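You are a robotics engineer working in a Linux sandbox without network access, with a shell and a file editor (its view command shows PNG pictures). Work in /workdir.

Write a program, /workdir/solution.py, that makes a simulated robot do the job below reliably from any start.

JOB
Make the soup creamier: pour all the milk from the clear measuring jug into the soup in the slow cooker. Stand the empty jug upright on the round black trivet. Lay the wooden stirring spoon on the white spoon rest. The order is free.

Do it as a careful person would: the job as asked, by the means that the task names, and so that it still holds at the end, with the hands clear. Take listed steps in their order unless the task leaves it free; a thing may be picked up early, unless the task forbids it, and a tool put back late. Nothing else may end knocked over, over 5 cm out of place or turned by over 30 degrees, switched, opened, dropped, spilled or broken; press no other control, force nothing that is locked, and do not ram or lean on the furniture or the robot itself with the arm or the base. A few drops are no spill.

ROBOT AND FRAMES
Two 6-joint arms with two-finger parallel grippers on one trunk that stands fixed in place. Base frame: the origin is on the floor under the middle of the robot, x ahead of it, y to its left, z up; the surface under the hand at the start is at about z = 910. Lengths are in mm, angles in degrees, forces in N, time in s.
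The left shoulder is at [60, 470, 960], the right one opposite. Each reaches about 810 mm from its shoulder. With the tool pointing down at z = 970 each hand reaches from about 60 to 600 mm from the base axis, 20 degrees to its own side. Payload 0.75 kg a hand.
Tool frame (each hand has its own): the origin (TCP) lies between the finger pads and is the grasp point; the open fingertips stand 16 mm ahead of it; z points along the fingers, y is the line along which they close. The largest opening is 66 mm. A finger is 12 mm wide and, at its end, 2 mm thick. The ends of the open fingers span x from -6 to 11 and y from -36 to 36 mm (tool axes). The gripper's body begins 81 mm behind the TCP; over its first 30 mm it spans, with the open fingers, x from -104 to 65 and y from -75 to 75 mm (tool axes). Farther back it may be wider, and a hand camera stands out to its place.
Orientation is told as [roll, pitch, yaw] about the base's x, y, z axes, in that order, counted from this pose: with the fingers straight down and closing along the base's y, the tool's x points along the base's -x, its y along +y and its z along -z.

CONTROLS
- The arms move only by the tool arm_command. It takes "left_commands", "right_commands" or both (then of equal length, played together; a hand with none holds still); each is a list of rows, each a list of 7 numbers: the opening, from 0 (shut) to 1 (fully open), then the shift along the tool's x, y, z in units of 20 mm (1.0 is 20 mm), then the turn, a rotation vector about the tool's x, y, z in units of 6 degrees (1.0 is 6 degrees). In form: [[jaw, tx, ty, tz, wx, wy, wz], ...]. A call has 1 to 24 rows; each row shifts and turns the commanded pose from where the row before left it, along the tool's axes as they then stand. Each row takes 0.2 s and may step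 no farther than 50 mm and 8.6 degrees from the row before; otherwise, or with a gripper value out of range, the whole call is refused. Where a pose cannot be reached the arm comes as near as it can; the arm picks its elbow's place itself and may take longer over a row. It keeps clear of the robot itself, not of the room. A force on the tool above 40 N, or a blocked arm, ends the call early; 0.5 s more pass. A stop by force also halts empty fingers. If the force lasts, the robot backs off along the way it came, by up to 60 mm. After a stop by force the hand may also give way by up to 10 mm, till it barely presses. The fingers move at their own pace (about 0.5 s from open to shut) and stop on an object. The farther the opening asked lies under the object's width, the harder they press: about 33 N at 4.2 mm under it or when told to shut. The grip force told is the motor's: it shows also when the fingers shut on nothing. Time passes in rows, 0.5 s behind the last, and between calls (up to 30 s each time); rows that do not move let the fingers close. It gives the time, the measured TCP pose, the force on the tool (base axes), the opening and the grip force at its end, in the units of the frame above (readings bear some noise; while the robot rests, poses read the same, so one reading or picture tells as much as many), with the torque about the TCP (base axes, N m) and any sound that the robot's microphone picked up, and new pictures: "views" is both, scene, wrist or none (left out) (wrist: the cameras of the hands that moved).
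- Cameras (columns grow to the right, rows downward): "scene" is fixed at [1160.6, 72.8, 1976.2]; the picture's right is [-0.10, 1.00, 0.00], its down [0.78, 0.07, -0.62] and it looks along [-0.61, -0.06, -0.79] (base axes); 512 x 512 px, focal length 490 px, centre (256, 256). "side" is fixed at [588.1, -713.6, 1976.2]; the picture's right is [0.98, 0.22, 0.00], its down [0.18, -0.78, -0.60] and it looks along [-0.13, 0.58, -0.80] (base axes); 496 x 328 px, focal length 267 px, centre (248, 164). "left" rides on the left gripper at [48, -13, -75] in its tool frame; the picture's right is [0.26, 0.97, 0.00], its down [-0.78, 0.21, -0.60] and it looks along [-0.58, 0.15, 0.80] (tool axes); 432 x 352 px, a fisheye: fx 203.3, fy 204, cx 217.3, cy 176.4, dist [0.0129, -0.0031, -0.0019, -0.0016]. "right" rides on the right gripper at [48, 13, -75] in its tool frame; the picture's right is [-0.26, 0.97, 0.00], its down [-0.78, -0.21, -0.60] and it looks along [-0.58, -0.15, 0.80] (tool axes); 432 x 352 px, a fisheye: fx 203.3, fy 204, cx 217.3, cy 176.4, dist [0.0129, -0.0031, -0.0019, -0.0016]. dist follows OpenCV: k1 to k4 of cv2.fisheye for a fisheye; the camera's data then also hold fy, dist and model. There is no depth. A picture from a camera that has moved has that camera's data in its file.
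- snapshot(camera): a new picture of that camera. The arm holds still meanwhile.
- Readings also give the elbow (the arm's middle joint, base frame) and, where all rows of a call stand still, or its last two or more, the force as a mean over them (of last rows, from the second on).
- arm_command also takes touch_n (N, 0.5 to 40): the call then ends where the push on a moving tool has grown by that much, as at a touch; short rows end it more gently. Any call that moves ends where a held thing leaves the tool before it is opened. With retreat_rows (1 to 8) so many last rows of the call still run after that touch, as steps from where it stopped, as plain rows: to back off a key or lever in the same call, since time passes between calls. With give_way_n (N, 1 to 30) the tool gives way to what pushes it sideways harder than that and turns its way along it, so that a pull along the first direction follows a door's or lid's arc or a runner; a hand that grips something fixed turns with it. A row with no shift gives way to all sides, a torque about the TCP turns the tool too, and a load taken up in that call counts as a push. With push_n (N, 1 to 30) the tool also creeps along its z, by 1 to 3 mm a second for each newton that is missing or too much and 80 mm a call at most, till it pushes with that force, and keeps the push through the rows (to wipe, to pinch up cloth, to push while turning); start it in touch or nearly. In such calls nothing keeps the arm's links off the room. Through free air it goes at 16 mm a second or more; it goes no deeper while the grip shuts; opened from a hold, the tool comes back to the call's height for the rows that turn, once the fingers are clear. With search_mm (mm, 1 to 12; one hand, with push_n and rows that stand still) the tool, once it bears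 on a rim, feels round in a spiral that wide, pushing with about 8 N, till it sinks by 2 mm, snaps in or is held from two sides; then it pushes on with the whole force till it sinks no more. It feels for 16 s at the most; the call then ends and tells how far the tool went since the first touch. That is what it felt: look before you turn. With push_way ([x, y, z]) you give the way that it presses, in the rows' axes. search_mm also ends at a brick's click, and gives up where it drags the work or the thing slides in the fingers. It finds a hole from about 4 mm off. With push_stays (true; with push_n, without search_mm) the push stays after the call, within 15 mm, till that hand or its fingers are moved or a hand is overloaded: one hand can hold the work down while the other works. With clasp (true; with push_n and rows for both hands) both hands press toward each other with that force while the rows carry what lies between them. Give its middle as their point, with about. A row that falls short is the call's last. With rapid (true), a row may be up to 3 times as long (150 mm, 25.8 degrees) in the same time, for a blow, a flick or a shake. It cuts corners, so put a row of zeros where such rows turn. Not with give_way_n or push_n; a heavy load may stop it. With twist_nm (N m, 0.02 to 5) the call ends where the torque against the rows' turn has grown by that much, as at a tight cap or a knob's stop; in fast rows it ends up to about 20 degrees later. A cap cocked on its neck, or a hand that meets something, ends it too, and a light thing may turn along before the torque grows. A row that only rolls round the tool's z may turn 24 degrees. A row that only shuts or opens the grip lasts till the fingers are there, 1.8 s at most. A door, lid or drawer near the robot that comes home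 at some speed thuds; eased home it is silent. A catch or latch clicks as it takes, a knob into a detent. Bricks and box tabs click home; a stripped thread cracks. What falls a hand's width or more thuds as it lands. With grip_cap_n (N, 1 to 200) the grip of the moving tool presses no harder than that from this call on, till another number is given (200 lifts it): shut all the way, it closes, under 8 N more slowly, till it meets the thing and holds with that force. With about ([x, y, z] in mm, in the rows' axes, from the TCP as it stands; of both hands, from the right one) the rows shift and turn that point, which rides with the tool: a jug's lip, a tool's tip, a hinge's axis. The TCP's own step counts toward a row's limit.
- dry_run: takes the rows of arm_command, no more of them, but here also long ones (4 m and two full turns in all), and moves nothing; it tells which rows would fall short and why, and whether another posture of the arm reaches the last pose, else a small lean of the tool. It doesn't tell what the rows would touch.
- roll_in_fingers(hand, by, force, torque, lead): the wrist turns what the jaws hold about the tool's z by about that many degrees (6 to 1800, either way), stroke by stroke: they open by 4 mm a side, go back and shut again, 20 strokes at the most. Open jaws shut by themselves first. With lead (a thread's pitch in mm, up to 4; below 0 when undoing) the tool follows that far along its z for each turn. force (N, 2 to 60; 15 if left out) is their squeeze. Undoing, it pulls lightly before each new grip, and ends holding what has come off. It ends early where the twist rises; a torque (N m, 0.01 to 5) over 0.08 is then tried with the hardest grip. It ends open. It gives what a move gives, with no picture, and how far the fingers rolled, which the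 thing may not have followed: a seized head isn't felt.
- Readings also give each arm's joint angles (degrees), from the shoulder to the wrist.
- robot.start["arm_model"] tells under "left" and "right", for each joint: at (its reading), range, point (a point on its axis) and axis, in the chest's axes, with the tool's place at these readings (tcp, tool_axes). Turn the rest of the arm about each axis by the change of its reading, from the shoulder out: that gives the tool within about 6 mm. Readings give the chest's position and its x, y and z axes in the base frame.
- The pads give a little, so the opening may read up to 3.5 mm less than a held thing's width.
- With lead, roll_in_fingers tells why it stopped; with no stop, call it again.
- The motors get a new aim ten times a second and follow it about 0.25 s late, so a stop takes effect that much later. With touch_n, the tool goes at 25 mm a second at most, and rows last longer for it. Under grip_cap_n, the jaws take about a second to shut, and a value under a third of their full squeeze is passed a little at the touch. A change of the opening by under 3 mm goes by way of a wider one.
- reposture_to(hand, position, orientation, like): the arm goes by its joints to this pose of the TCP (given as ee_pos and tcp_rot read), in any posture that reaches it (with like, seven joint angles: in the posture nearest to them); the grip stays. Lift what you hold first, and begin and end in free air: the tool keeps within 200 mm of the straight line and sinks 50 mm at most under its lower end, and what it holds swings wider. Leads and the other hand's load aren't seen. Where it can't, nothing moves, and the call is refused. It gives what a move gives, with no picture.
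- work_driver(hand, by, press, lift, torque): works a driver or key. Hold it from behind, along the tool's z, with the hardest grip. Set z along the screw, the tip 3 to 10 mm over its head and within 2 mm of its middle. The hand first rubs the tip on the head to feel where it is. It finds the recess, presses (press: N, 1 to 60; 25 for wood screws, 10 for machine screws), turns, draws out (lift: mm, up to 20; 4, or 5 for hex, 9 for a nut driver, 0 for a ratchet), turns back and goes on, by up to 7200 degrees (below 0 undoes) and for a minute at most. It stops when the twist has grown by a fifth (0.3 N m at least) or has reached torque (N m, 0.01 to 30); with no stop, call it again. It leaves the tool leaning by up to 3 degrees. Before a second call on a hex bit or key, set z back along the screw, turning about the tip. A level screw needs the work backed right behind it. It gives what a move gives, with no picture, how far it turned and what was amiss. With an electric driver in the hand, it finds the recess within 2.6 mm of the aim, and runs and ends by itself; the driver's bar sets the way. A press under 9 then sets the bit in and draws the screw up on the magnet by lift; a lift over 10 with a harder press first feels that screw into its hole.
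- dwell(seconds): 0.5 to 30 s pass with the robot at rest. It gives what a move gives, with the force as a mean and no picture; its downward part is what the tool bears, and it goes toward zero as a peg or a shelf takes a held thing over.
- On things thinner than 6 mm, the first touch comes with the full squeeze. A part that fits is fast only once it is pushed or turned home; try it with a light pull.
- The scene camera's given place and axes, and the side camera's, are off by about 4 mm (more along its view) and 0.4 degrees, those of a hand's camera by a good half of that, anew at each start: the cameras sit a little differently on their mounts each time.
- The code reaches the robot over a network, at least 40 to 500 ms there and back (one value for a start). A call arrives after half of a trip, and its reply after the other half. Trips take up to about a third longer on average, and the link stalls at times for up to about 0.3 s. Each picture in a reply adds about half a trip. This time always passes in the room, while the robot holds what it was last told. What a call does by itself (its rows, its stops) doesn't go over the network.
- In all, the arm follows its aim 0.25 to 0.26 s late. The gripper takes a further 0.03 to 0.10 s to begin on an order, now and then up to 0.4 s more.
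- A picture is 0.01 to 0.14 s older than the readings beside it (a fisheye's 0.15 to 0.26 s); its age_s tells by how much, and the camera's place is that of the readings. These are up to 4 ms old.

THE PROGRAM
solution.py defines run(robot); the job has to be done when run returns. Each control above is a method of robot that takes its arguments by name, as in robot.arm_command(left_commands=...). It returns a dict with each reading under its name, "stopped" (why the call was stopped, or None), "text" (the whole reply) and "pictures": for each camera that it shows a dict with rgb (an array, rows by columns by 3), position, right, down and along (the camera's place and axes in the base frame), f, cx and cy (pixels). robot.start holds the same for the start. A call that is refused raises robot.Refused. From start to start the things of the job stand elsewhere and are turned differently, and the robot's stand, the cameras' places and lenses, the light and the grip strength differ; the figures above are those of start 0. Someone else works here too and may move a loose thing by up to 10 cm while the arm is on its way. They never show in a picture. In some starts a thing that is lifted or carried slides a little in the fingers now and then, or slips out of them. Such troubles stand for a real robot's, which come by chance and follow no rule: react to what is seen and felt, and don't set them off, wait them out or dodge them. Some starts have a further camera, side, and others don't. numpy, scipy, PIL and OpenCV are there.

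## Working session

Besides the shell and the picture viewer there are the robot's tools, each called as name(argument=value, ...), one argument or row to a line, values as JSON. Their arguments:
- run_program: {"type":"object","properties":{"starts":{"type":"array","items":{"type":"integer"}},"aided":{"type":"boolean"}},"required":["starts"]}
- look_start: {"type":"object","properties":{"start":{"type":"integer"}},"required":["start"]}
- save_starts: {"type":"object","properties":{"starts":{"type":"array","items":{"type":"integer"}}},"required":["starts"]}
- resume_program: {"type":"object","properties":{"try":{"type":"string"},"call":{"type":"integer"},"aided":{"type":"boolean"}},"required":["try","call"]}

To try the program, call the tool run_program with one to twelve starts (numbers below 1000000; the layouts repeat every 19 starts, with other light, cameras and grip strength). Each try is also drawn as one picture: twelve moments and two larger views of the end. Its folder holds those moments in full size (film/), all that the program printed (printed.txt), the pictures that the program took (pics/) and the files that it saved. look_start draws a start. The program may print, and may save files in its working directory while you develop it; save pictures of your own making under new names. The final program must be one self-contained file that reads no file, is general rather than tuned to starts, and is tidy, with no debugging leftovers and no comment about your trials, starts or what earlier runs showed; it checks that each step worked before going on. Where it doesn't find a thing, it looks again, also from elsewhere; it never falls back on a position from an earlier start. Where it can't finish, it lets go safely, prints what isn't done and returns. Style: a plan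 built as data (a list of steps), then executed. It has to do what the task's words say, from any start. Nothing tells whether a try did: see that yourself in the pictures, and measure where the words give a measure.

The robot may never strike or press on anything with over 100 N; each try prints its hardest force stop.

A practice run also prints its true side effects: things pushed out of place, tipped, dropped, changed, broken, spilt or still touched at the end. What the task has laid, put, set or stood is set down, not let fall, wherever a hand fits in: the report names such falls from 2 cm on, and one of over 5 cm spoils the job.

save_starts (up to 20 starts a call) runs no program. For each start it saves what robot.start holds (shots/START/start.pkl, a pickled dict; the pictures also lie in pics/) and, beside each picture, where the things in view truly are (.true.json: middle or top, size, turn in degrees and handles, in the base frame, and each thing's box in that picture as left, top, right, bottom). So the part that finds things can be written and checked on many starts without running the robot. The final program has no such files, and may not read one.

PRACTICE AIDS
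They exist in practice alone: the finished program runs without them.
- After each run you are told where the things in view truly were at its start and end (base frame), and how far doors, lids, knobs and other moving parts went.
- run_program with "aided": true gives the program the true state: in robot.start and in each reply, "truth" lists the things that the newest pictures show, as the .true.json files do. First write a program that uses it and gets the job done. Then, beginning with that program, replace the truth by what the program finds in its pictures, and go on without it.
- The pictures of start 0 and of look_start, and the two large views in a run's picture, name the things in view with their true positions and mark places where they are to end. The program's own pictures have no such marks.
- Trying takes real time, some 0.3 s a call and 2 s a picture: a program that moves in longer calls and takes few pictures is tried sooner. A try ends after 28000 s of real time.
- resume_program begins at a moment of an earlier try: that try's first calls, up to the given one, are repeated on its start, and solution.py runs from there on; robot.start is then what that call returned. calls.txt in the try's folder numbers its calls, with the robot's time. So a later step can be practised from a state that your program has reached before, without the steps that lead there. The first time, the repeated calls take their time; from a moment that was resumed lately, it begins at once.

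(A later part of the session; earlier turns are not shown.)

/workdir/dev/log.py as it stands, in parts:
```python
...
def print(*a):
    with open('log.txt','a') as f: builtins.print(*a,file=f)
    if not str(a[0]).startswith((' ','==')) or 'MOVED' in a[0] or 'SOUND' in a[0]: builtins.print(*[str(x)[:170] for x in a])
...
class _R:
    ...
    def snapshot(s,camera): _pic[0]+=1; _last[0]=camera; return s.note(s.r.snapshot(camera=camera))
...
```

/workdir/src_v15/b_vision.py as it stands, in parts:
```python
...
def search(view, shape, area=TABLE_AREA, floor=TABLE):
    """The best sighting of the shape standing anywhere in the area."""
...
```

View /workdir/dev/c.png

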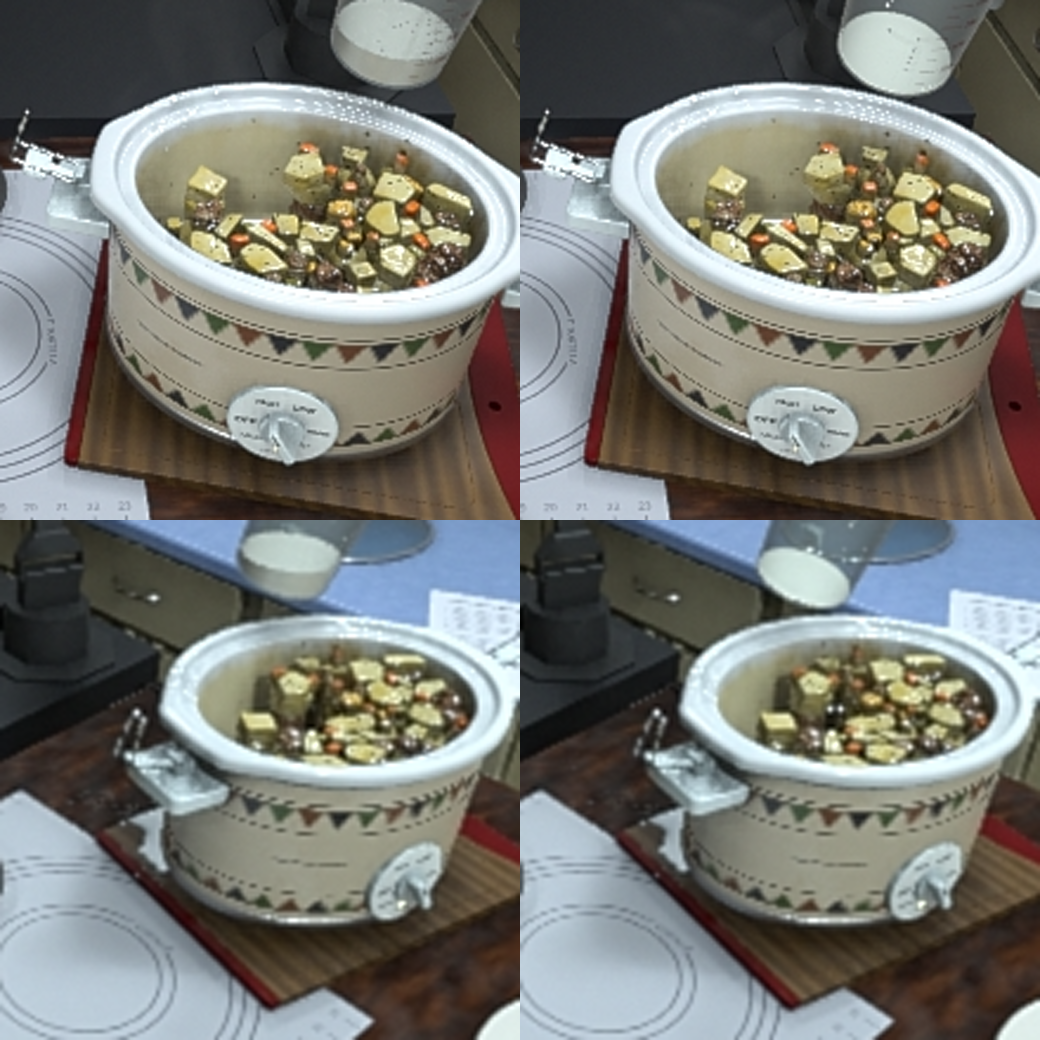

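```bash
cd /workdir && awk '$2>133 && $2<195' runs/024_start69/calls.txt | tr '\n' ';' | sed 's/ s arm_command//g'; cat > solution.py <<'EOF'
def run(robot):
    print(robot.start["time"], robot.start["left_gripper_width"], [(t["centre"], t["yaw"], t["tilt"], {k: v for k, v in t.items() if k not in ("centre", "yaw", "tilt", "name", "size", "box")}) for t in robot.snapshot(camera="scene")["truth"] if t["name"] == "measuring jug"])
EOF
```

```text
106 134.1;107 136.4;108 140.5;109 145.3;110 145.5 s snapshot;111 146.4 s snapshot;112 153.1;113 154.2;114 160.1;115 165.4;116 170.2;117 176.1;118 178.6;119 178.8 s snapshot;120 179.3 s snapshot;121 182.9;122 183.8;123 184.1 s snapshot;124 189.9;125 192.7;126 194.4;
```

resume_program(
  try="runs/024_start69",
  call=114,
  aided=true,
)

```text
start 69: the program ran to its end; ended at 159 s after 1 calls; force stops 0; side effects: milk jug tipped; spilled 9 ml or g; milk jug is still touched; something was spilt; picture: runs/025_start69/film.png
truly, at the start (base frame, mm): measuring jug middle [380.0, 165.0, 983.0], turned 90.0 degrees; stoneware crock middle [650.0, 250.0, 1055.0], turned 76.0 degrees; trivet middle [420.0, -80.0, 920.0], turned 90.0 degrees; wooden spoon middle [399.0, -350.0, 917.0], turned 90.0 degrees; spoon rest middle [529.0, -323.0, 925.0], turned -96.0 degrees; pepper shaker middle [360.0, -580.0, 954.0], turned 130.0 degrees; carrot piece middle [590.0, 351.0, 1094.0], turned 76.0 degrees; potato chunk middle [583.0, 311.0, 1093.0], turned 76.0 degrees; potato chunk middle [592.0, 311.0, 1072.0], turned 76.0 degrees; beef crumble middle [600.0, 313.0, 1094.0], turned 76.0 degrees; potato chunk middle [591.0, 311.0, 1040.0], turned 76.0 degrees; melting cheese piece middle [626.0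, 348.0, 1097.0], turned 76.0 degrees; potato chunk middle [589.0, 275.0, 1072.0], turned 76.0 degrees; carrot piece middle [603.0, 285.0, 1094.0], turned 76.0 degrees; slow cooker cord middle [348.0, 345.0, 822.0]; potato chunk middle [597.0, 263.0, 1094.0], turned 76.0 degrees
truly, at the end (base frame, mm): measuring jug middle [646.0, 344.0, 1246.0], turned 84.0 degrees; stoneware crock middle [650.0, 250.0, 1055.0], turned 76.0 degrees; trivet middle [420.0, -80.0, 920.0], turned 90.0 degrees; wooden spoon middle [529.0, -311.0, 932.0], turned -97.0 degrees; spoon rest middle [529.0, -324.0, 925.0], turned -97.0 degrees; potato chunk middle [636.0, 328.0, 1099.0], turned 76.0 degrees; carrot piece middle [659.0, 335.0, 1097.0], turned 76.0 degrees; potato chunk middle [668.0, 309.0, 1097.0], turned 76.0 degrees; potato chunk middle [653.0, 366.0, 1100.0], turned 76.0 degrees; melting cheese piece middle [626.0, 348.0, 1097.0], turned 76.0 degrees; beef crumble middle [646.0, 303.0, 1093.0], turned 76.0 degrees; carrot piece middle [626.0, 294.0, 1094.0], turned 76.0 degrees; melting cheese piece middle [650.0, 283.0, 1095.0], turned 76.0 degrees; potato chunk middle [681.0, 328.0, 1095.0], turned 76.0 degrees; potato chunk middle [666.0, 346.0, 1095.0], turned 76.0 degrees; carrot piece middle [670.0, 281.0, 1093.0], turned 76.0 degrees
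truly, parts that move: left lid clip turns from 90 (shut) to 16 (open) degrees: 16 at the start, 16 to 16 on the way, 16 at the end; right lid clip turns from 90 (shut) to 16 (open) degrees: 16 at the start, 16 to 16 on the way, 16 at the end
158.8 7.8 [([646.0, 344.0, 1246.0], 84.0, 86, {'foot_top_z': [1154.0, 1337.0], 'handles': [[646.0, 342.0, 1326.0]]})]
```

resume_program(
  try="runs/024_start69",
  call=118,
  aided=true,
)

```text
start 69: the program ran to its end; ended at 178 s after 1 calls; force stops 0; side effects: spilled 9 ml or g; milk jug is still touched; something was spilt; picture: runs/026_start69/film.png
truly, at the start (base frame, mm): measuring jug middle [380.0, 165.0, 983.0], turned 90.0 degrees; stoneware crock middle [650.0, 250.0, 1055.0], turned 76.0 degrees; trivet middle [420.0, -80.0, 920.0], turned 90.0 degrees; wooden spoon middle [399.0, -350.0, 917.0], turned 90.0 degrees; spoon rest middle [529.0, -323.0, 925.0], turned -96.0 degrees; pepper shaker middle [360.0, -580.0, 954.0], turned 130.0 degrees; carrot piece middle [590.0, 351.0, 1094.0], turned 76.0 degrees; potato chunk middle [583.0, 311.0, 1093.0], turned 76.0 degrees; potato chunk middle [592.0, 311.0, 1072.0], turned 76.0 degrees; beef crumble middle [600.0, 313.0, 1094.0], turned 76.0 degrees; potato chunk middle [591.0, 311.0, 1040.0], turned 76.0 degrees; melting cheese piece middle [626.0, 348.0, 1097.0], turned 76.0 degrees; potato chunk middle [589.0, 275.0, 1072.0], turned 76.0 degrees; carrot piece middle [603.0, 285.0, 1094.0], turned 76.0 degrees; slow cooker cord middle [348.0, 345.0, 822.0]; potato chunk middle [597.0, 263.0, 1094.0], turned 76.0 degrees
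truly, at the end (base frame, mm): measuring jug middle [532.0, 350.0, 1235.0], turned 111.0 degrees; stoneware crock middle [650.0, 250.0, 1055.0], turned 76.0 degrees; trivet middle [420.0, -80.0, 920.0], turned 90.0 degrees; wooden spoon middle [529.0, -311.0, 932.0], turned -97.0 degrees; spoon rest middle [529.0, -324.0, 925.0], turned -97.0 degrees; carrot piece middle [590.0, 351.0, 1094.0], turned 76.0 degrees; melting cheese piece middle [626.0, 348.0, 1097.0], turned 76.0 degrees; potato chunk middle [583.0, 311.0, 1093.0], turned 76.0 degrees; potato chunk middle [653.0, 366.0, 1100.0], turned 76.0 degrees; beef crumble middle [600.0, 313.0, 1094.0], turned 76.0 degrees; potato chunk middle [636.0, 328.0, 1099.0], turned 76.0 degrees; beef crumble middle [668.0, 364.0, 1095.0], turned 76.0 degrees; potato chunk middle [592.0, 311.0, 1072.0], turned 76.0 degrees; carrot piece middle [659.0, 335.0, 1097.0], turned 76.0 degrees; pepper shaker middle [360.0, -580.0, 954.0], turned 130.0 degrees; carrot piece middle [603.0, 285.0, 1094.0], turned 76.0 degrees
truly, parts that move: right lid clip turns from 90 (shut) to 16 (open) degrees: 16 at the start, 16 to 16 on the way, 16 at the end
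177.1 5.5 [([532.0, 350.0, 1235.0], 111.0, 14, {'foot_top_z': [1145.0, 1325.0], 'handles': [[505.0, 426.0, 1247.0]]})]
```

resume_program(
  try="runs/024_start69",
  call=113,
  aided=true,
)

```text
start 69: the program ran to its end; ended at 153 s after 1 calls; force stops 0; side effects: milk jug tipped; spilled 9 ml or g; milk jug is still touched; something was spilt; picture: runs/027_start69/film.png
truly, at the start (base frame, mm): measuring jug middle [380.0, 165.0, 983.0], turned 90.0 degrees; stoneware crock middle [650.0, 250.0, 1055.0], turned 76.0 degrees; trivet middle [420.0, -80.0, 920.0], turned 90.0 degrees; wooden spoon middle [399.0, -350.0, 917.0], turned 90.0 degrees; spoon rest middle [529.0, -323.0, 925.0], turned -96.0 degrees; pepper shaker middle [360.0, -580.0, 954.0], turned 130.0 degrees; carrot piece middle [590.0, 351.0, 1094.0], turned 76.0 degrees; potato chunk middle [583.0, 311.0, 1093.0], turned 76.0 degrees; potato chunk middle [592.0, 311.0, 1072.0], turned 76.0 degrees; beef crumble middle [600.0, 313.0, 1094.0], turned 76.0 degrees; potato chunk middle [591.0, 311.0, 1040.0], turned 76.0 degrees; melting cheese piece middle [626.0, 348.0, 1097.0], turned 76.0 degrees; potato chunk middle [589.0, 275.0, 1072.0], turned 76.0 degrees; carrot piece middle [603.0, 285.0, 1094.0], turned 76.0 degrees; slow cooker cord middle [348.0, 345.0, 822.0]; potato chunk middle [597.0, 263.0, 1094.0], turned 76.0 degrees
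truly, at the end (base frame, mm): measuring jug middle [614.0, 374.0, 1261.0], turned 96.0 degrees; stoneware crock middle [650.0, 250.0, 1055.0], turned 76.0 degrees; trivet middle [420.0, -80.0, 920.0], turned 90.0 degrees; wooden spoon middle [529.0, -311.0, 932.0], turned -97.0 degrees; spoon rest middle [529.0, -324.0, 925.0], turned -97.0 degrees; pepper shaker middle [360.0, -580.0, 954.0], turned 130.0 degrees; potato chunk middle [653.0, 366.0, 1100.0], turned 76.0 degrees; melting cheese piece middle [626.0, 348.0, 1097.0], turned 76.0 degrees; potato chunk middle [636.0, 328.0, 1099.0], turned 76.0 degrees; carrot piece middle [590.0, 351.0, 1094.0], turned 76.0 degrees; carrot piece middle [659.0, 335.0, 1097.0], turned 76.0 degrees; beef crumble middle [668.0, 364.0, 1095.0], turned 76.0 degrees; potato chunk middle [666.0, 346.0, 1095.0], turned 76.0 degrees; beef crumble middle [600.0, 313.0, 1094.0], turned 76.0 degrees; potato chunk middle [691.0, 354.0, 1095.0], turned 76.0 degrees; potato chunk middle [681.0, 329.0, 1095.0], turned 76.0 degrees
truly, parts that move: left lid clip turns from 90 (shut) to 16 (open) degrees: 16 at the start, 16 to 16 on the way, 16 at the end; right lid clip turns from 90 (shut) to 16 (open) degrees: 16 at the start, 16 to 16 on the way, 16 at the end
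152.9 8.8 [([614.0, 374.0, 1261.0], 96.0, 64, {'foot_top_z': [1147.0, 1375.0], 'handles': [[612.0, 403.0, 1336.0]]})]
```

resume_program(
  try="runs/024_start69",
  call=109,
  aided=true,
)

```text
start 69: the program ran to its end; ended at 144 s after 1 calls; force stops 0; side effects: spilled 9 ml or g; milk jug is still touched; something was spilt; picture: runs/028_start69/film.png
truly, at the start (base frame, mm): measuring jug middle [380.0, 165.0, 983.0], turned 90.0 degrees; stoneware crock middle [650.0, 250.0, 1055.0], turned 76.0 degrees; trivet middle [420.0, -80.0, 920.0], turned 90.0 degrees; wooden spoon middle [399.0, -350.0, 917.0], turned 90.0 degrees; spoon rest middle [529.0, -323.0, 925.0], turned -96.0 degrees; pepper shaker middle [360.0, -580.0, 954.0], turned 130.0 degrees; carrot piece middle [590.0, 351.0, 1094.0], turned 76.0 degrees; potato chunk middle [583.0, 311.0, 1093.0], turned 76.0 degrees; potato chunk middle [592.0, 311.0, 1072.0], turned 76.0 degrees; beef crumble middle [600.0, 313.0, 1094.0], turned 76.0 degrees; potato chunk middle [591.0, 311.0, 1040.0], turned 76.0 degrees; melting cheese piece middle [626.0, 348.0, 1097.0], turned 76.0 degrees; potato chunk middle [589.0, 275.0, 1072.0], turned 76.0 degrees; carrot piece middle [603.0, 285.0, 1094.0], turned 76.0 degrees; slow cooker cord middle [348.0, 345.0, 822.0]; potato chunk middle [597.0, 263.0, 1094.0], turned 76.0 degrees
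truly, at the end (base frame, mm): measuring jug middle [520.0, 366.0, 1232.0], turned 113.0 degrees; stoneware crock middle [650.0, 250.0, 1055.0], turned 76.0 degrees; trivet middle [420.0, -80.0, 920.0], turned 90.0 degrees; wooden spoon middle [529.0, -311.0, 932.0], turned -97.0 degrees; spoon rest middle [529.0, -324.0, 925.0], turned -97.0 degrees; carrot piece middle [590.0, 351.0, 1094.0], turned 76.0 degrees; potato chunk middle [583.0, 311.0, 1093.0], turned 76.0 degrees; melting cheese piece middle [626.0, 348.0, 1097.0], turned 76.0 degrees; pepper shaker middle [360.0, -580.0, 954.0], turned 130.0 degrees; beef crumble middle [600.0, 313.0, 1094.0], turned 76.0 degrees; potato chunk middle [653.0, 366.0, 1100.0], turned 76.0 degrees; potato chunk middle [636.0, 328.0, 1099.0], turned 76.0 degrees; potato chunk middle [592.0, 311.0, 1072.0], turned 76.0 degrees; carrot piece middle [603.0, 285.0, 1094.0], turned 76.0 degrees; beef crumble middle [668.0, 364.0, 1095.0], turned 76.0 degrees; carrot piece middle [659.0, 335.0, 1097.0], turned 76.0 degrees
truly, parts that move: left lid clip turns from 90 (shut) to 16 (open) degrees: 16 at the start, 16 to 16 on the way, 16 at the end
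143.9 8.8 [([520.0, 365.0, 1232.0], 113.0, 14, {'foot_top_z': [1140.0, 1324.0], 'handles': [[491.0, 439.0, 1247.0]]})]
```

resume_program(
  try="runs/024_start69",
  call=106,
  aided=true,
)

```text
start 69: the program ran to its end; ended at 133 s after 1 calls; force stops 0; side effects: milk jug is still touched; picture: runs/029_start69/film.png
truly, at the start (base frame, mm): measuring jug middle [380.0, 165.0, 983.0], turned 90.0 degrees; stoneware crock middle [650.0, 250.0, 1055.0], turned 76.0 degrees; trivet middle [420.0, -80.0, 920.0], turned 90.0 degrees; wooden spoon middle [399.0, -350.0, 917.0], turned 90.0 degrees; spoon rest middle [529.0, -323.0, 925.0], turned -96.0 degrees; pepper shaker middle [360.0, -580.0, 954.0], turned 130.0 degrees; carrot piece middle [590.0, 351.0, 1094.0], turned 76.0 degrees; potato chunk middle [583.0, 311.0, 1093.0], turned 76.0 degrees; potato chunk middle [592.0, 311.0, 1072.0], turned 76.0 degrees; beef crumble middle [600.0, 313.0, 1094.0], turned 76.0 degrees; potato chunk middle [591.0, 311.0, 1040.0], turned 76.0 degrees; melting cheese piece middle [626.0, 348.0, 1097.0], turned 76.0 degrees; potato chunk middle [589.0, 275.0, 1072.0], turned 76.0 degrees; carrot piece middle [603.0, 285.0, 1094.0], turned 76.0 degrees; slow cooker cord middle [348.0, 345.0, 822.0]; potato chunk middle [597.0, 263.0, 1094.0], turned 76.0 degrees
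truly, at the end (base frame, mm): measuring jug middle [380.0, 163.0, 983.0], turned 90.0 degrees; stoneware crock middle [650.0, 250.0, 1055.0], turned 76.0 degrees; trivet middle [420.0, -80.0, 920.0], turned 90.0 degrees; wooden spoon middle [529.0, -311.0, 932.0], turned -97.0 degrees; spoon rest middle [529.0, -324.0, 925.0], turned -97.0 degrees; slow cooker plug middle [329.0, 260.0, 805.0], turned -90.0 degrees; slow cooker cord middle [348.0, 345.0, 822.0]; beef chunk middle [588.0, 276.0, 1044.0], turned 76.0 degrees; potato chunk middle [589.0, 275.0, 1072.0], turned 76.0 degrees; potato chunk middle [591.0, 311.0, 1040.0], turned 76.0 degrees; potato chunk middle [583.0, 311.0, 1093.0], turned 76.0 degrees; potato chunk middle [592.0, 311.0, 1072.0], turned 76.0 degrees; potato chunk middle [597.0, 263.0, 1094.0], turned 76.0 degrees; pepper shaker middle [360.0, -580.0, 954.0], turned 130.0 degrees; carrot piece middle [603.0, 285.0, 1094.0], turned 76.0 degrees; beef crumble middle [600.0, 313.0, 1094.0], turned 76.0 degrees
truly, parts that move: left lid clip turns from 90 (shut) to 16 (open) degrees: 16 at the start, 16 to 16 on the way, 16 at the end
132.8 9.4 [([380.0, 163.0, 983.0], 90.0, 1, {'foot_top_z': [909.0, 1056.0], 'handles': [[381.0, 243.0, 990.0]]})]
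```

resume_program(
  try="runs/024_start69",
  call=108,
  aided=true,
)

```text
start 69: the program ran to its end; ended at 140 s after 1 calls; force stops 0; side effects: spilled 9 ml or g; milk jug is still touched; something was spilt; picture: runs/030_start69/film.png
truly, at the start (base frame, mm): measuring jug middle [380.0, 165.0, 983.0], turned 90.0 degrees; stoneware crock middle [650.0, 250.0, 1055.0], turned 76.0 degrees; trivet middle [420.0, -80.0, 920.0], turned 90.0 degrees; wooden spoon middle [399.0, -350.0, 917.0], turned 90.0 degrees; spoon rest middle [529.0, -323.0, 925.0], turned -96.0 degrees; pepper shaker middle [360.0, -580.0, 954.0], turned 130.0 degrees; carrot piece middle [590.0, 351.0, 1094.0], turned 76.0 degrees; potato chunk middle [583.0, 311.0, 1093.0], turned 76.0 degrees; potato chunk middle [592.0, 311.0, 1072.0], turned 76.0 degrees; beef crumble middle [600.0, 313.0, 1094.0], turned 76.0 degrees; potato chunk middle [591.0, 311.0, 1040.0], turned 76.0 degrees; melting cheese piece middle [626.0, 348.0, 1097.0], turned 76.0 degrees; potato chunk middle [589.0, 275.0, 1072.0], turned 76.0 degrees; carrot piece middle [603.0, 285.0, 1094.0], turned 76.0 degrees; slow cooker cord middle [348.0, 345.0, 822.0]; potato chunk middle [597.0, 263.0, 1094.0], turned 76.0 degrees
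truly, at the end (base frame, mm): measuring jug middle [374.0, 162.0, 1242.0], turned 94.0 degrees; stoneware crock middle [650.0, 250.0, 1055.0], turned 76.0 degrees; trivet middle [420.0, -80.0, 920.0], turned 90.0 degrees; wooden spoon middle [529.0, -311.0, 932.0], turned -97.0 degrees; spoon rest middle [529.0, -324.0, 925.0], turned -97.0 degrees; pepper shaker middle [360.0, -580.0, 954.0], turned 130.0 degrees; potato chunk middle [583.0, 311.0, 1093.0], turned 76.0 degrees; potato chunk middle [596.0, 263.0, 1094.0], turned 76.0 degrees; carrot piece middle [603.0, 285.0, 1094.0], turned 76.0 degrees; potato chunk middle [589.0, 275.0, 1072.0], turned 76.0 degrees; beef crumble middle [600.0, 313.0, 1094.0], turned 76.0 degrees; carrot piece middle [590.0, 351.0, 1094.0], turned 76.0 degrees; potato chunk middle [592.0, 311.0, 1072.0], turned 76.0 degrees; potato chunk middle [618.0, 175.0, 1095.0], turned 76.0 degrees; carrot piece middle [626.0, 294.0, 1094.0], turned 76.0 degrees; beef chunk middle [588.0, 276.0, 1044.0], turned 76.0 degrees
139.1 8.4 [([374.0, 162.0, 1242.0], 94.0, 11, {'foot_top_z': [1152.0, 1332.0], 'handles': [[369.0, 241.0, 1257.0]]})]
```

resume_program(
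  try="runs/024_start69",
  call=107,
  aided=true,
)

```text
start 69: the program ran to its end; ended at 136 s after 1 calls; force stops 0; side effects: milk jug is still touched; picture: runs/031_start69/film.png
truly, at the start (base frame, mm): measuring jug middle [380.0, 165.0, 983.0], turned 90.0 degrees; stoneware crock middle [650.0, 250.0, 1055.0], turned 76.0 degrees; trivet middle [420.0, -80.0, 920.0], turned 90.0 degrees; wooden spoon middle [399.0, -350.0, 917.0], turned 90.0 degrees; spoon rest middle [529.0, -323.0, 925.0], turned -96.0 degrees; pepper shaker middle [360.0, -580.0, 954.0], turned 130.0 degrees; carrot piece middle [590.0, 351.0, 1094.0], turned 76.0 degrees; potato chunk middle [583.0, 311.0, 1093.0], turned 76.0 degrees; potato chunk middle [592.0, 311.0, 1072.0], turned 76.0 degrees; beef crumble middle [600.0, 313.0, 1094.0], turned 76.0 degrees; potato chunk middle [591.0, 311.0, 1040.0], turned 76.0 degrees; melting cheese piece middle [626.0, 348.0, 1097.0], turned 76.0 degrees; potato chunk middle [589.0, 275.0, 1072.0], turned 76.0 degrees; carrot piece middle [603.0, 285.0, 1094.0], turned 76.0 degrees; slow cooker cord middle [348.0, 345.0, 822.0]; potato chunk middle [597.0, 263.0, 1094.0], turned 76.0 degrees
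truly, at the end (base frame, mm): measuring jug middle [382.0, 165.0, 999.0], turned 91.0 degrees; stoneware crock middle [650.0, 250.0, 1055.0], turned 76.0 degrees; trivet middle [420.0, -80.0, 920.0], turned 90.0 degrees; wooden spoon middle [529.0, -311.0, 932.0], turned -97.0 degrees; spoon rest middle [529.0, -324.0, 925.0], turned -97.0 degrees; beef chunk middle [588.0, 276.0, 1044.0], turned 76.0 degrees; potato chunk middle [589.0, 275.0, 1072.0], turned 76.0 degrees; potato chunk middle [583.0, 311.0, 1093.0], turned 76.0 degrees; potato chunk middle [591.0, 311.0, 1040.0], turned 76.0 degrees; potato chunk middle [592.0, 311.0, 1072.0], turned 76.0 degrees; potato chunk middle [597.0, 263.0, 1094.0], turned 76.0 degrees; carrot piece middle [603.0, 285.0, 1094.0], turned 76.0 degrees; beef crumble middle [600.0, 313.0, 1094.0], turned 76.0 degrees; slow cooker cord middle [348.0, 345.0, 822.0]; pepper shaker middle [360.0, -580.0, 954.0], turned 130.0 degrees; carrot piece middle [590.0, 351.0, 1094.0], turned 76.0 degrees
135.1 9.2 [([382.0, 165.0, 999.0], 91.0, 6, {'foot_top_z': [917.0, 1081.0], 'handles': [[381.0, 244.0, 1015.0]]})]
```

```bash
cd /workdir && python3 - <<'EOF'
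import glob,re
for f in sorted(glob.glob('/workdir/runs/0[12][0-9]_*/log.txt')):
    if f.split('/')[-2][:3]<'016': continue
    L=open(f).read().split('\n')
    for i,l in enumerate(L):
        if l=='== lift_jug' and 'left move' in L[i+1] and 'left move' in L[i+2] and 'grasped' in L[i-1]:
            g=lambda l:(re.search(r' w ([\d.]+)',l)[1],re.search(r'tilt (\d+)',l)[1])
            print(f.split('/')[-2][:3]+'/'+f.split('/')[-2][9:],' '.join('%s/%s'%g(x) for x in (L[i-1],L[i+1],L[i+2])),end=' | '); break
EOF
```

```text
018/40 8.2/1 8.1/9 8.1/9 | 018/41 6.8/1 6.7/7 6.7/6 | 018/42 8.1/1 8.1/4 8.1/7 | 018/43 5.4/1 5.4/3 5.4/3 | 018/48 9.4/1 9.3/2 9.4/7 | 019/39 7.8/1 7.9/9 7.9/10 | 019/42 6.3/1 6.3/2 6.3/5 | 019/43 6.2/1 6.1/2 5.5/2 | 019/44 6.6/1 6.4/7 6.4/9 | 021/51 6.1/1 6.0/4 6.0/7 | 021/52 8.1/1 8.1/8 8.2/9 | 021/53 5.5/1 5.3/3 5.3/6 | 021/54 9.5/0 9.3/5 9.4/10 | 021/55 8.6/1 8.7/9 8.7/10 | 021/56 8.6/1 8.6/8 8.8/9 | 021/58 7.9/1 7.9/9 7.9/10 | 021/59 8.7/1 8.6/9 8.6/9 | 021/60 8.5/1 8.2/6 8.3/6 | 021/61 5.5/1 5.5/3 5.5/5 | 021/63 8.4/0 8.4/8 6.2/9 | 021/66 9.7/1 9.7/6 9.1/6 | 024/46 8.4/0 8.5/3 8.5/9 | 024/47 9.2/0 9.2/6 9.2/5 | 024/56 8.4/1 8.5/9 8.5/9 | 024/63 8.4/1 8.4/8 8.4/11 | 024/69 9.3/1 9.3/7 8.9/14 | 024/74 9.1/0 9.1/9 6.4/10 | 
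```

```bash
cd /workdir && ls && cat build.sh && wc -l src/*.py && cat solution.py
```

```text
build.sh
dev
pics
runs
shots
solution.py
src
src_v12
src_v14
src_v15
start0
#!/bin/sh
cd /workdir; cat src/a_geom.py src/b_vision.py src/c_arm.py src/d_job.py > solution.py
[ "$1" = log ] && cat dev/log.py >> solution.py
python3 -c "import solution" && wc -l solution.py; rm -rf __pycache__
  107 src/a_geom.py
  397 src/b_vision.py
  142 src/c_arm.py
  470 src/d_job.py
 1116 total
def run(robot):
    print(robot.start["time"], robot.start["left_gripper_width"], [(t["centre"], t["yaw"], t["tilt"], {k: v for k, v in t.items() if k not in ("centre", "yaw", "tilt", "name", "size", "box")}) for t in robot.snapshot(camera="scene")["truth"] if t["name"] == "measuring jug"])
```

```bash
cd /workdir && cat src/d_job.py
```

```text
# ---------------------------------------------------------------- finding things in the room

FITS = 0.6              # the least fit that confirms a thing where it is expected
FARTHEST_PUSH = 130.0   # by someone else, with the cameras' error
LOOKOUTS = {"left": [(400, 150), (400, -50), (380, 350), (300, 100)],
            "right": [(450, -350), (420, -150), (450, -550), (300, -350)]}


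class Job:
    """The robot, and where it last saw each thing."""

    def __init__(self, robot):
        self.robot = robot
        self.left, self.right = Arm(robot, "left"), Arm(robot, "right")
        self.cameras = [name for name in robot.start["pictures"] if name not in ("left", "right")]
        self.seen, self.first_seen, self.camera_errors = {}, {}, {}
        self.jug = FULL_JUG

    def view_of(self, shape, view):
        """The view without what is known to cover a thing."""
        if shape is not CROCK and CROCK.name in self.seen and not view.on_hand:
            view.hide(carry(self.seen[CROCK.name], oval(*CROCK_OUTSIDE, CROCK_HEIGHT)))
        if shape is TRIVET and self.left.load and not view.on_hand:
            view.hide(carry(self.left.pose @ inverse(self.left.load.grip), oval(JUG_MOUTH, JUG_MOUTH, JUG_HEIGHT)))
        if shape is REST and SPOON.name in self.seen:
            hide_spoon(view, self.seen[SPOON.name])
        return view

    def fixed_sightings(self, shape):
        """The poses at which the fixed cameras surely see a thing, by camera, the surest first."""
        found = {camera: search(self.view_of(shape, View(self.robot.snapshot(camera=camera)["pictures"][camera])), shape)
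                 for camera in self.cameras}
        return {camera: levelled(found[camera].pose) for camera in sorted(found, key=lambda camera: -found[camera].merit)
                if found[camera].merit > shape.sure}

    def sightings_nearby(self, shape):
        return {camera: pose for camera, pose in self.fixed_sightings(shape).items()
                if flat_distance(pose, self.seen[shape.name]) < FARTHEST_PUSH}

    def guesses(self, arm, shape):
        """Where a thing may be: by the fixed cameras, where it just was, then by the hand's camera."""
        yield from self.fixed_sightings(shape).values()
        if shape.name in self.seen:
            yield levelled(self.seen[shape.name])
        for x, y in LOOKOUTS[arm.side]:
            arm.swing(arm.within_reach(shift(x, y, TABLE) @ pointing(0, 60) @ shift(z=-330)))
            sighting = search(self.view_of(shape, arm.look()), shape)
            if sighting.merit > shape.sure - 0.1:
                yield levelled(sighting.pose)

    def find(self, arm, shape, viewpoint):
        """A thing's pose as the hand's camera sees it from a viewpoint that goes with it, following it if it moves."""
        for guess in self.guesses(arm, shape):
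            for _ in range(3):
                if np.linalg.norm(place(guess) - arm.shoulder) > sum(arm.links):
                    break
                arm.swing(arm.within_reach(viewpoint(guess)))
                pose = spot(self.view_of(shape, arm.look()), shape, guess)
                if pose is None:
                    break
                if flat_distance(pose, guess) < 50:
                    self.seen[shape.name] = pose
                    self.first_seen.setdefault(shape.name, on_table(pose))
                    return pose
                guess = levelled(pose)
        raise Trouble(f"the {shape.name} is not to be found")

    def watch(self, shape):
        """Learn the fixed cameras' errors at a thing that the hand has just measured."""
        errors = {camera: difference(pose, self.seen[shape.name]) for camera, pose in self.sightings_nearby(shape).items()}
        likely = {camera: error for camera, error in errors.items() if np.linalg.norm(error[:2]) < 40}
        if errors and not likely:
            raise Trouble(f"the {shape.name} is no longer where it was")
        self.camera_errors.update(likely)

    def has_moved(self, shape):
        """Whether the fixed cameras show the watched thing at a new place, which is then noted."""
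        poses = [nudged(pose, -self.camera_errors[camera]) for camera, pose in self.sightings_nearby(shape).items()
                 if camera in self.camera_errors]
        moved = bool(poses) and all(flat_distance(pose, self.seen[shape.name]) > 8 for pose in poses)
        if moved:
            self.seen[shape.name] = poses[0]
        return moved


def confirm(view, shape, pose, reach):
    """The pose of a thing that has to be within reach of where it was seen before."""
    sighting = track(view, shape, pose, (reach,) * 3, (reach, reach, reach / 2, 3, 3, reach / 10))
    if sighting.fit < FITS or distance(sighting.pose, pose) > 1.5 * reach:
        raise Trouble(f"the {shape.name} is no longer where it was")
    return sighting.pose


def close_in(arm, shape, pose, stations):
    """Go by stations (the hand's pose in the thing's frame, and how far off the thing may be), looking at each."""
    for station, reach in stations:
        hand = arm.within_reach(pose @ station)
        arm.swing(hand, mm=15)
        arm.settle(hand)
        pose = confirm(arm.look(), shape, pose, reach)
    return pose


def grasp(arm, shape, pose, grip, widths):
    arm.set_opening(0)
    arm.wait(0.6)
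    if not widths[0] < arm.width < widths[1]:
        raise Trouble(f"the fingers missed the {shape.name}")
    arm.load = Load(shape.name, grip, pose, shape.has_handle)


def release(arm, opening):
    arm.load = None
    arm.set_opening(opening)


def overview(pose):
    return shift(*place(pose)) @ pointing(0, 70) @ shift(z=-250)


# ---------------------------------------------------------------- the spoon

SPOON_NECK = shift(36, 0, 17)       # the grasp point, with the fingertips level with the spoon's underside
SPOON_VIEW, SPOON_HOVER = 120.0, 35.0
SPOON_CARRIED = TABLE + 65          # over the rest and the plates, yet low enough for a slip to do no harm
SPOON_ON_REST = shift(x=-32, z=16)
SPOON_STALL = 2.8


def spoon_grip(*places):
    """The hand's pose in the spoon's frame: the camera over its bowl, if the wrist turns so far at all the places."""
    over_bowl = all(-120 < wrap(yaw_of(pose) + 180) < 160 for pose in places)
    return SPOON_NECK @ pointing(180 if over_bowl else 0, 90)


def leaning(arm, spoon, grip):
    """The grip, rolled about the spoon as far as the arm's reach needs."""
    grips = [turn(x=lean) @ grip for lean in range(-26, 27, 2)]
    return min(grips, key=lambda rolled: (max(arm.stretch(spoon @ rolled @ shift(z=-SPOON_HOVER)), EASY_STRETCH),
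                                          abs(rolled[1, 2])))


def close_in_from_above(arm, shape, pose, grip):
    return close_in(arm, shape, pose, [(grip @ shift(x=35, z=-SPOON_VIEW), 27), (grip @ shift(z=-SPOON_HOVER), 15)])


def uncover_rest(job):
    """A spoon that has come to lie badly on its rest goes back to where it first lay."""
    arm = job.right
    if arm.load or SPOON.name not in job.first_seen:
        return
    if flat_distance(job.find(arm, SPOON, overview), job.seen[REST.name]) < 100:
        pick_up_spoon(job)
        set_spoon_down(arm, bring_spoon(arm, job.first_seen[SPOON.name]))
        job.seen[SPOON.name] = job.first_seen[SPOON.name]


def measure_rest(job):
    """The hand's camera measures the rest from where the spoon will be laid, since a held spoon hides it."""
    arm = job.right
    if arm.load:
        return
    rest = levelled(job.find(arm, REST, overview))
    grip = SPOON_ON_REST @ leaning(arm, rest @ SPOON_ON_REST, spoon_grip(rest))
    arm.opening = FULL_OPENING
    job.seen[REST.name] = on_table(close_in_from_above(arm, REST, rest, grip))
    arm.move(arm.within_reach(shift(x=-80, z=SPOON_VIEW) @ arm.aim))
    job.watch(REST)


def pick_up_spoon(job):
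    arm = job.right
    if arm.load:
        return
    spoon = levelled(job.find(arm, SPOON, overview))
    upright = spoon_grip(spoon, job.first_seen[SPOON.name], job.seen[REST.name])
    grip = leaning(arm, spoon, upright)
    arm.opening = 33.0 if flat_distance(spoon, job.seen[REST.name]) < 45 else 42.0     # to fit inside the rest
    spoon = levelled(close_in_from_above(arm, SPOON, spoon, grip))
    arm.settle(shift(z=SPOON_HOVER) @ spoon @ grip)
    arm.lower(place(spoon @ grip)[2] - 3, SPOON_STALL)
    grasp(arm, SPOON, levelled(confirm(arm.look(), SPOON, spoon, 9)), upright, (12, 30))


def bring_spoon(arm, spoon):
    """Carry the spoon to a little over a place, and tell the hand's height when it lies there."""
    hand = spoon @ leaning(arm, spoon, arm.load.grip)
    lifted, arrived = (shift(z=SPOON_CARRIED + place(SPOON_NECK)[2] - place(pose)[2]) @ pose for pose in (arm.aim, hand))
    arm.move(lifted, mm=10)
    arm.swing(arm.within_reach(arrived), mm=15)
    arm.move(shift(z=SPOON_HOVER) @ hand, mm=10)
    arm.settle(shift(z=SPOON_HOVER) @ hand)
    return place(hand)[2]


def set_spoon_down(arm, height):
    arm.lower(height, SPOON_STALL)
    release(arm, arm.width + 10)
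    arm.move(arm.aim @ shift(z=-SPOON_VIEW), mm=10)


def lay_spoon(job):
    job.has_moved(REST)
    for _ in range(3):
        height = bring_spoon(job.right, job.seen[REST.name] @ SPOON_ON_REST)
        if not job.has_moved(REST):
            break
    set_spoon_down(job.right, height)


def put_spoon_back(job):
    set_spoon_down(job.right, bring_spoon(job.right, job.right.load.origin))


def check_spoon(job):
    arm, rest = job.right, levelled(job.seen[REST.name])
    arm.opening = FULL_OPENING
    arm.swing(arm.within_reach(overview(rest)))
    view = arm.look()
    spoon = spot(view, SPOON, rest @ SPOON_ON_REST)
    if spoon is None:
        raise Trouble("the spoon is not seen")
    job.seen[SPOON.name] = spoon
    hide_spoon(view, spoon)
    rest = track(view, REST, levelled(spoon) @ inverse(SPOON_ON_REST), (21, 21, 12))
    bowl, handle = carry(inverse(rest.pose) @ spoon, [(110, 0, 0), (-60, 0, 0)])
    if rest.fit < FITS or not 30 < bowl[0] < 115 or abs(bowl[1]) > 20 or abs(handle[1]) > 20:
        raise Trouble("the spoon does not lie well on its rest")
    job.seen[REST.name] = rest.pose


# ---------------------------------------------------------------- the jug

HANDLE_GRIP = shift(95.5, 0, 100)
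LIP = shift(-JUG_MOUTH - SPOUT, 0, JUG_HEIGHT)
JUG_CARRIED = TABLE + CROCK_HEIGHT + 55     # the height of its lowest point over the slow cooker
JUG_HOVER = 45.0
JUG_DROP = 40.0     # the soft arm comes down this far before a look, so that it hangs as it will when lowering
JUG_STALL = 4.6
LAST_TILT = 105
FULL_JUG_TWIST = 0.28     # N m, of its weight about the fingers


def crock_view(crock):
    return shift(*place(crock)) @ shift(x=-150, z=CROCK_HEIGHT) @ pointing(0, 45) @ shift(z=-250)


def find_crock(job):
    found = list(job.fixed_sightings(CROCK).values())
    if found:
        agreed = [place(pose) for pose in found if flat_distance(pose, found[0]) < 50]
        job.seen[CROCK.name] = shift(*np.mean(agreed, 0)[:2], TABLE) @ turn(z=yaw_of(found[0]))
    elif CROCK.name not in job.seen:
        job.find(job.left, CROCK, crock_view)


def clear_of_crock(job, jug):
    """The jug's pose, shifted to where it can rise past the slow cooker's rim and lid clips."""
    return shift(*way_out(place(jug), job.seen[CROCK.name], (-110, 110), 240)) @ jug


def carried(job, jug):
    """The hand's pose with the jug high over a place."""
    return job.left.within_reach(shift(z=JUG_CARRIED + 10 - place(jug)[2]) @ clear_of_crock(job, jug) @ job.left.load.grip)


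def jug_view(jug):
    return shift(*place(jug)) @ shift(z=JUG_HEIGHT / 2) @ pointing(0, 50) @ shift(z=-260)


def pick_up_jug(job):
    """One finger goes between the handle and the wall; the hand comes from the side of the robot."""
    arm = job.left
    if arm.load:
        return
    jug = levelled(job.find(arm, job.jug, jug_view))
    across_handle = min((-90, 90), key=lambda yaw: abs(wrap(yaw_of(jug) + yaw - heading(-arm.inward(place(jug))))))
    steep, grip = (HANDLE_GRIP @ pointing(across_handle, dip) for dip in (45, 15))
    jug = close_in(arm, job.jug, jug, [(steep @ shift(z=-150), 27), (grip @ shift(z=-95), 21), (grip @ shift(z=-45), 12)])
    arm.set_opening(36.0)
    jug = close_in(arm, job.jug, jug, [(grip @ shift(z=4), 9)])
    grasp(arm, job.jug, jug, grip @ shift(z=4), (2.5, 14))


def lift_jug(job):
    arm = job.left
    if place(arm.aim)[2] < JUG_CARRIED + 50:
        jug = levelled(arm.pose @ inverse(arm.load.grip))
        arm.move(shift(z=40) @ arm.aim, mm=5)
        arm.move(shift(z=60) @ clear_of_crock(job, jug) @ arm.load.grip, carried(job, jug), mm=15)
        if job.jug is FULL_JUG and arm.width < SHUT and abs(arm.twist) < FULL_JUG_TWIST / 2:
            arm.load = None
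            raise Trouble("the jug slipped out of the left hand")


def pouring(job, tilt, back):
    """The hand's pose with the jug tilted, its lip that far from the soup's middle, turned to spare the arm's reach."""
    arm, middle = job.left, place(job.seen[CROCK.name])
    under_lip = JUG_HEIGHT * np.cos(np.radians(tilt)) - (JUG_MOUTH + SPOUT - JUG_FOOT) * np.sin(np.radians(tilt))
    lip = middle + arm.inward(middle) * (back + max(0, 50 - tilt))
    poses = [shift(*lip[:2], JUG_CARRIED + max(0, under_lip)) @ turn(z=yaw) @ turn(y=-tilt) @ inverse(LIP) @ arm.load.grip
             for yaw in range(360)]
    return min(poses, key=arm.stretch)


def pour_milk(job):
    arm = job.left
    if job.jug is EMPTY_JUG:
        return
    arm.move(pouring(job, 0, 60), mm=12, degrees=3)
    find_crock(job)
    back = next((back for back in range(25, 55, 5) if arm.stretch(pouring(job, 60, back)) < 0.95), 55)
    arm.move(*(pouring(job, tilt, back) for tilt in range(0, 61, 10)), mm=10, degrees=3)
    arm.move(*(pouring(job, tilt, back) for tilt in range(65, LAST_TILT + 1, 5)), mm=6, degrees=1.3)
    arm.wait(4)
    if tilt_of(arm.pose @ inverse(arm.load.grip)) < 95:
        raise Trouble("the jug did not tip far enough")
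    job.jug = EMPTY_JUG
    arm.move(*(pouring(job, tilt, back) for tilt in range(LAST_TILT - 15, -1, -15)), mm=15, degrees=4)


def trivet_view(trivet):
    return shift(*place(trivet)) @ shift(z=70) @ pointing(65, 50) @ shift(z=-320)


def see_trivet(job, view):
    trivet = spot(view, TRIVET, job.seen[TRIVET.name])
    if trivet is None:
        raise Trouble("the trivet is no longer in view")
    job.seen[TRIVET.name] = trivet
    return trivet


def see_hanging(job, view, expected):
    """The pose of the carried jug, which may have swung in the fingers."""
    swung = [expected @ turn(*tilt) for tilt in ((0, 0), (7, 0), (-7, 0), (0, 7), (0, -7))]
    best = max((track(view, job.jug, guess, (45, 45, 27), (30, 30, 15, 6, 6, 10)) for guess in swung),
               key=lambda sighting: sighting.matched)
    return best.pose if best.merit > job.jug.sure - 0.1 else expected


def place_on_trivet(job, trivet):
    """The jug's place: the trivet's middle, or a little off it if the spoon's handle reaches there."""
    middle = place(trivet) + (0, 0, TRIVET_HEIGHT)
    if SPOON.name not in job.seen:
        return middle
    aside = way_out(middle, job.seen[SPOON.name], (-150, 150), 92)
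    return middle + unit(aside) * min(25, np.linalg.norm(aside))


def stand_jug(job):
    """The left hand carries, while the right hand's camera tells how the jug hangs over the trivet."""
    arm, watcher = job.left, job.right
    trivet = job.find(watcher, TRIVET, trivet_view)
    goal = place_on_trivet(job, trivet)
    handle_side = np.sign(wrap(-facing(arm.load.grip)))
    yaw = heading(-arm.inward(goal)) + 120 * handle_side
    jug, hanging = (shift(*goal[:2], height + JUG_HOVER) @ turn(z=yaw) for height in (TABLE + TRIVET_HEIGHT, goal[2]))
    arm.move(carried(job, jug), clear_of_crock(job, shift(z=JUG_DROP) @ jug) @ arm.load.grip, mm=18, degrees=5)
    hand = jug @ arm.load.grip
    for looks_left in range(4, -1, -1):
        arm.move(shift(z=JUG_DROP) @ hand, hand, mm=10, degrees=3)
        view = watcher.look()
        trivet, hanging = see_trivet(job, view), see_hanging(job, view, hanging)
        upright = trivet @ turn(z=yaw_of(hanging) - yaw_of(trivet))
        miss = np.r_[place_on_trivet(job, trivet) + (0, 0, JUG_HOVER) - place(hanging), difference(upright, hanging)[3:]]
        if not looks_left or np.linalg.norm(miss[:2]) < 8 and abs(miss[2]) < 15 and np.linalg.norm(miss[3:]) < 3.5:
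            break
        hand, hanging = nudged(hanging, miss) @ inverse(hanging) @ hand, nudged(hanging, miss)
    set_jug_down(arm, place(hanging)[2] - place(trivet)[2] - TRIVET_HEIGHT)


def set_jug_down(arm, gap):
    """Lower the jug through the gap under it until it stands, and take the hand out of its handle."""
    arm.lower(place(arm.pose)[2] - gap, JUG_STALL)
    release(arm, 38.0)
    arm.move(shift(*unit(arm.aim[:3, 2] * (1, 1, 0)) * -45) @ arm.aim, mm=6)
    arm.move(arm.aim @ shift(z=-50), mm=12)
    arm.park()


def put_jug_back(job):
    arm, jug = job.left, job.left.load.origin
    above = shift(z=JUG_HOVER) @ jug
    arm.move(carried(job, jug), clear_of_crock(job, above) @ arm.load.grip, above @ arm.load.grip, mm=15, degrees=4)
    arm.settle(above @ arm.load.grip)
    set_jug_down(arm, JUG_HOVER)


def check_jug(job):
    arm = job.right
    arm.swing(arm.within_reach(trivet_view(job.seen[TRIVET.name])))
    view = arm.look()
    trivet = see_trivet(job, view)
    empty, full = (search(view, shape, around(trivet, 200), place(trivet)[2] + TRIVET_HEIGHT) for shape in (EMPTY_JUG, FULL_JUG))
    if max(empty.merit, full.merit) < EMPTY_JUG.sure - 0.05:
        raise Trouble("the jug is not seen standing on the trivet")
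    job.seen[EMPTY_JUG.name] = empty.pose
    if full.merit > empty.merit + 0.05:
        job.jug = FULL_JUG
        raise Trouble("there is still milk in the jug")
    if flat_distance(empty.pose, trivet) > TRIVET_RADIUS - JUG_FOOT:
        raise Trouble("the jug stands off the trivet's middle")


# ---------------------------------------------------------------- the plan

ATTEMPTS = 6


@dataclass(frozen=True)
class Chore:
    """A part of the job. When one of its steps fails, the hands draw back and it begins anew."""
    words: str
    steps: tuple
    check: Callable
    put_back: Callable


PLAN = [
    Chore("lay the spoon on the spoon rest",
          (uncover_rest, measure_rest, pick_up_spoon, lay_spoon), check_spoon, put_spoon_back),
    Chore("pour the milk into the soup and stand the jug on the trivet",
          (find_crock, pick_up_jug, lift_jug, pour_milk, stand_jug), check_jug, put_jug_back),
]


def attempt(job, *steps):
    """Run the steps in turn, as far as they work; tells whether all did."""
    for step in steps:
        try:
            step(job)
        except (Trouble, job.robot.Refused) as trouble:
            print(f"{step.__name__.replace('_', ' ')}: {trouble}")
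            return False
    return True


def draw_back(job):
    """Free the empty hands from whatever they are at."""
    for arm in (job.left, job.right):
        if not arm.load and distance(arm.aim, arm.home) > 1:
            arm.set_opening(max(arm.opening, 36.0))
            if place(arm.aim)[2] < TABLE + 170:
                arm.move(arm.within_reach(arm.aim @ shift(z=-90)), mm=10)
            arm.park()


def park(job):
    for arm in (job.left, job.right):
        if not arm.load and distance(arm.aim, arm.home) > 1:
            arm.park()


def carry_out(job, chore):
    for _ in range(ATTEMPTS):
        if attempt(job, *chore.steps, chore.check, park):
            return True
        attempt(job, draw_back)
    if job.left.load or job.right.load:
        attempt(job, chore.put_back, park)
    return False


def run(robot):
    job = Job(robot)
    done = [carry_out(job, chore) for chore in PLAN]
    for chore, worked in zip(PLAN, done):
        still_holds = worked and (chore is PLAN[-1] or attempt(job, chore.check, park) or carry_out(job, chore))
        print(f"{'Done' if still_holds else 'NOT DONE'}: {chore.words}.")
```

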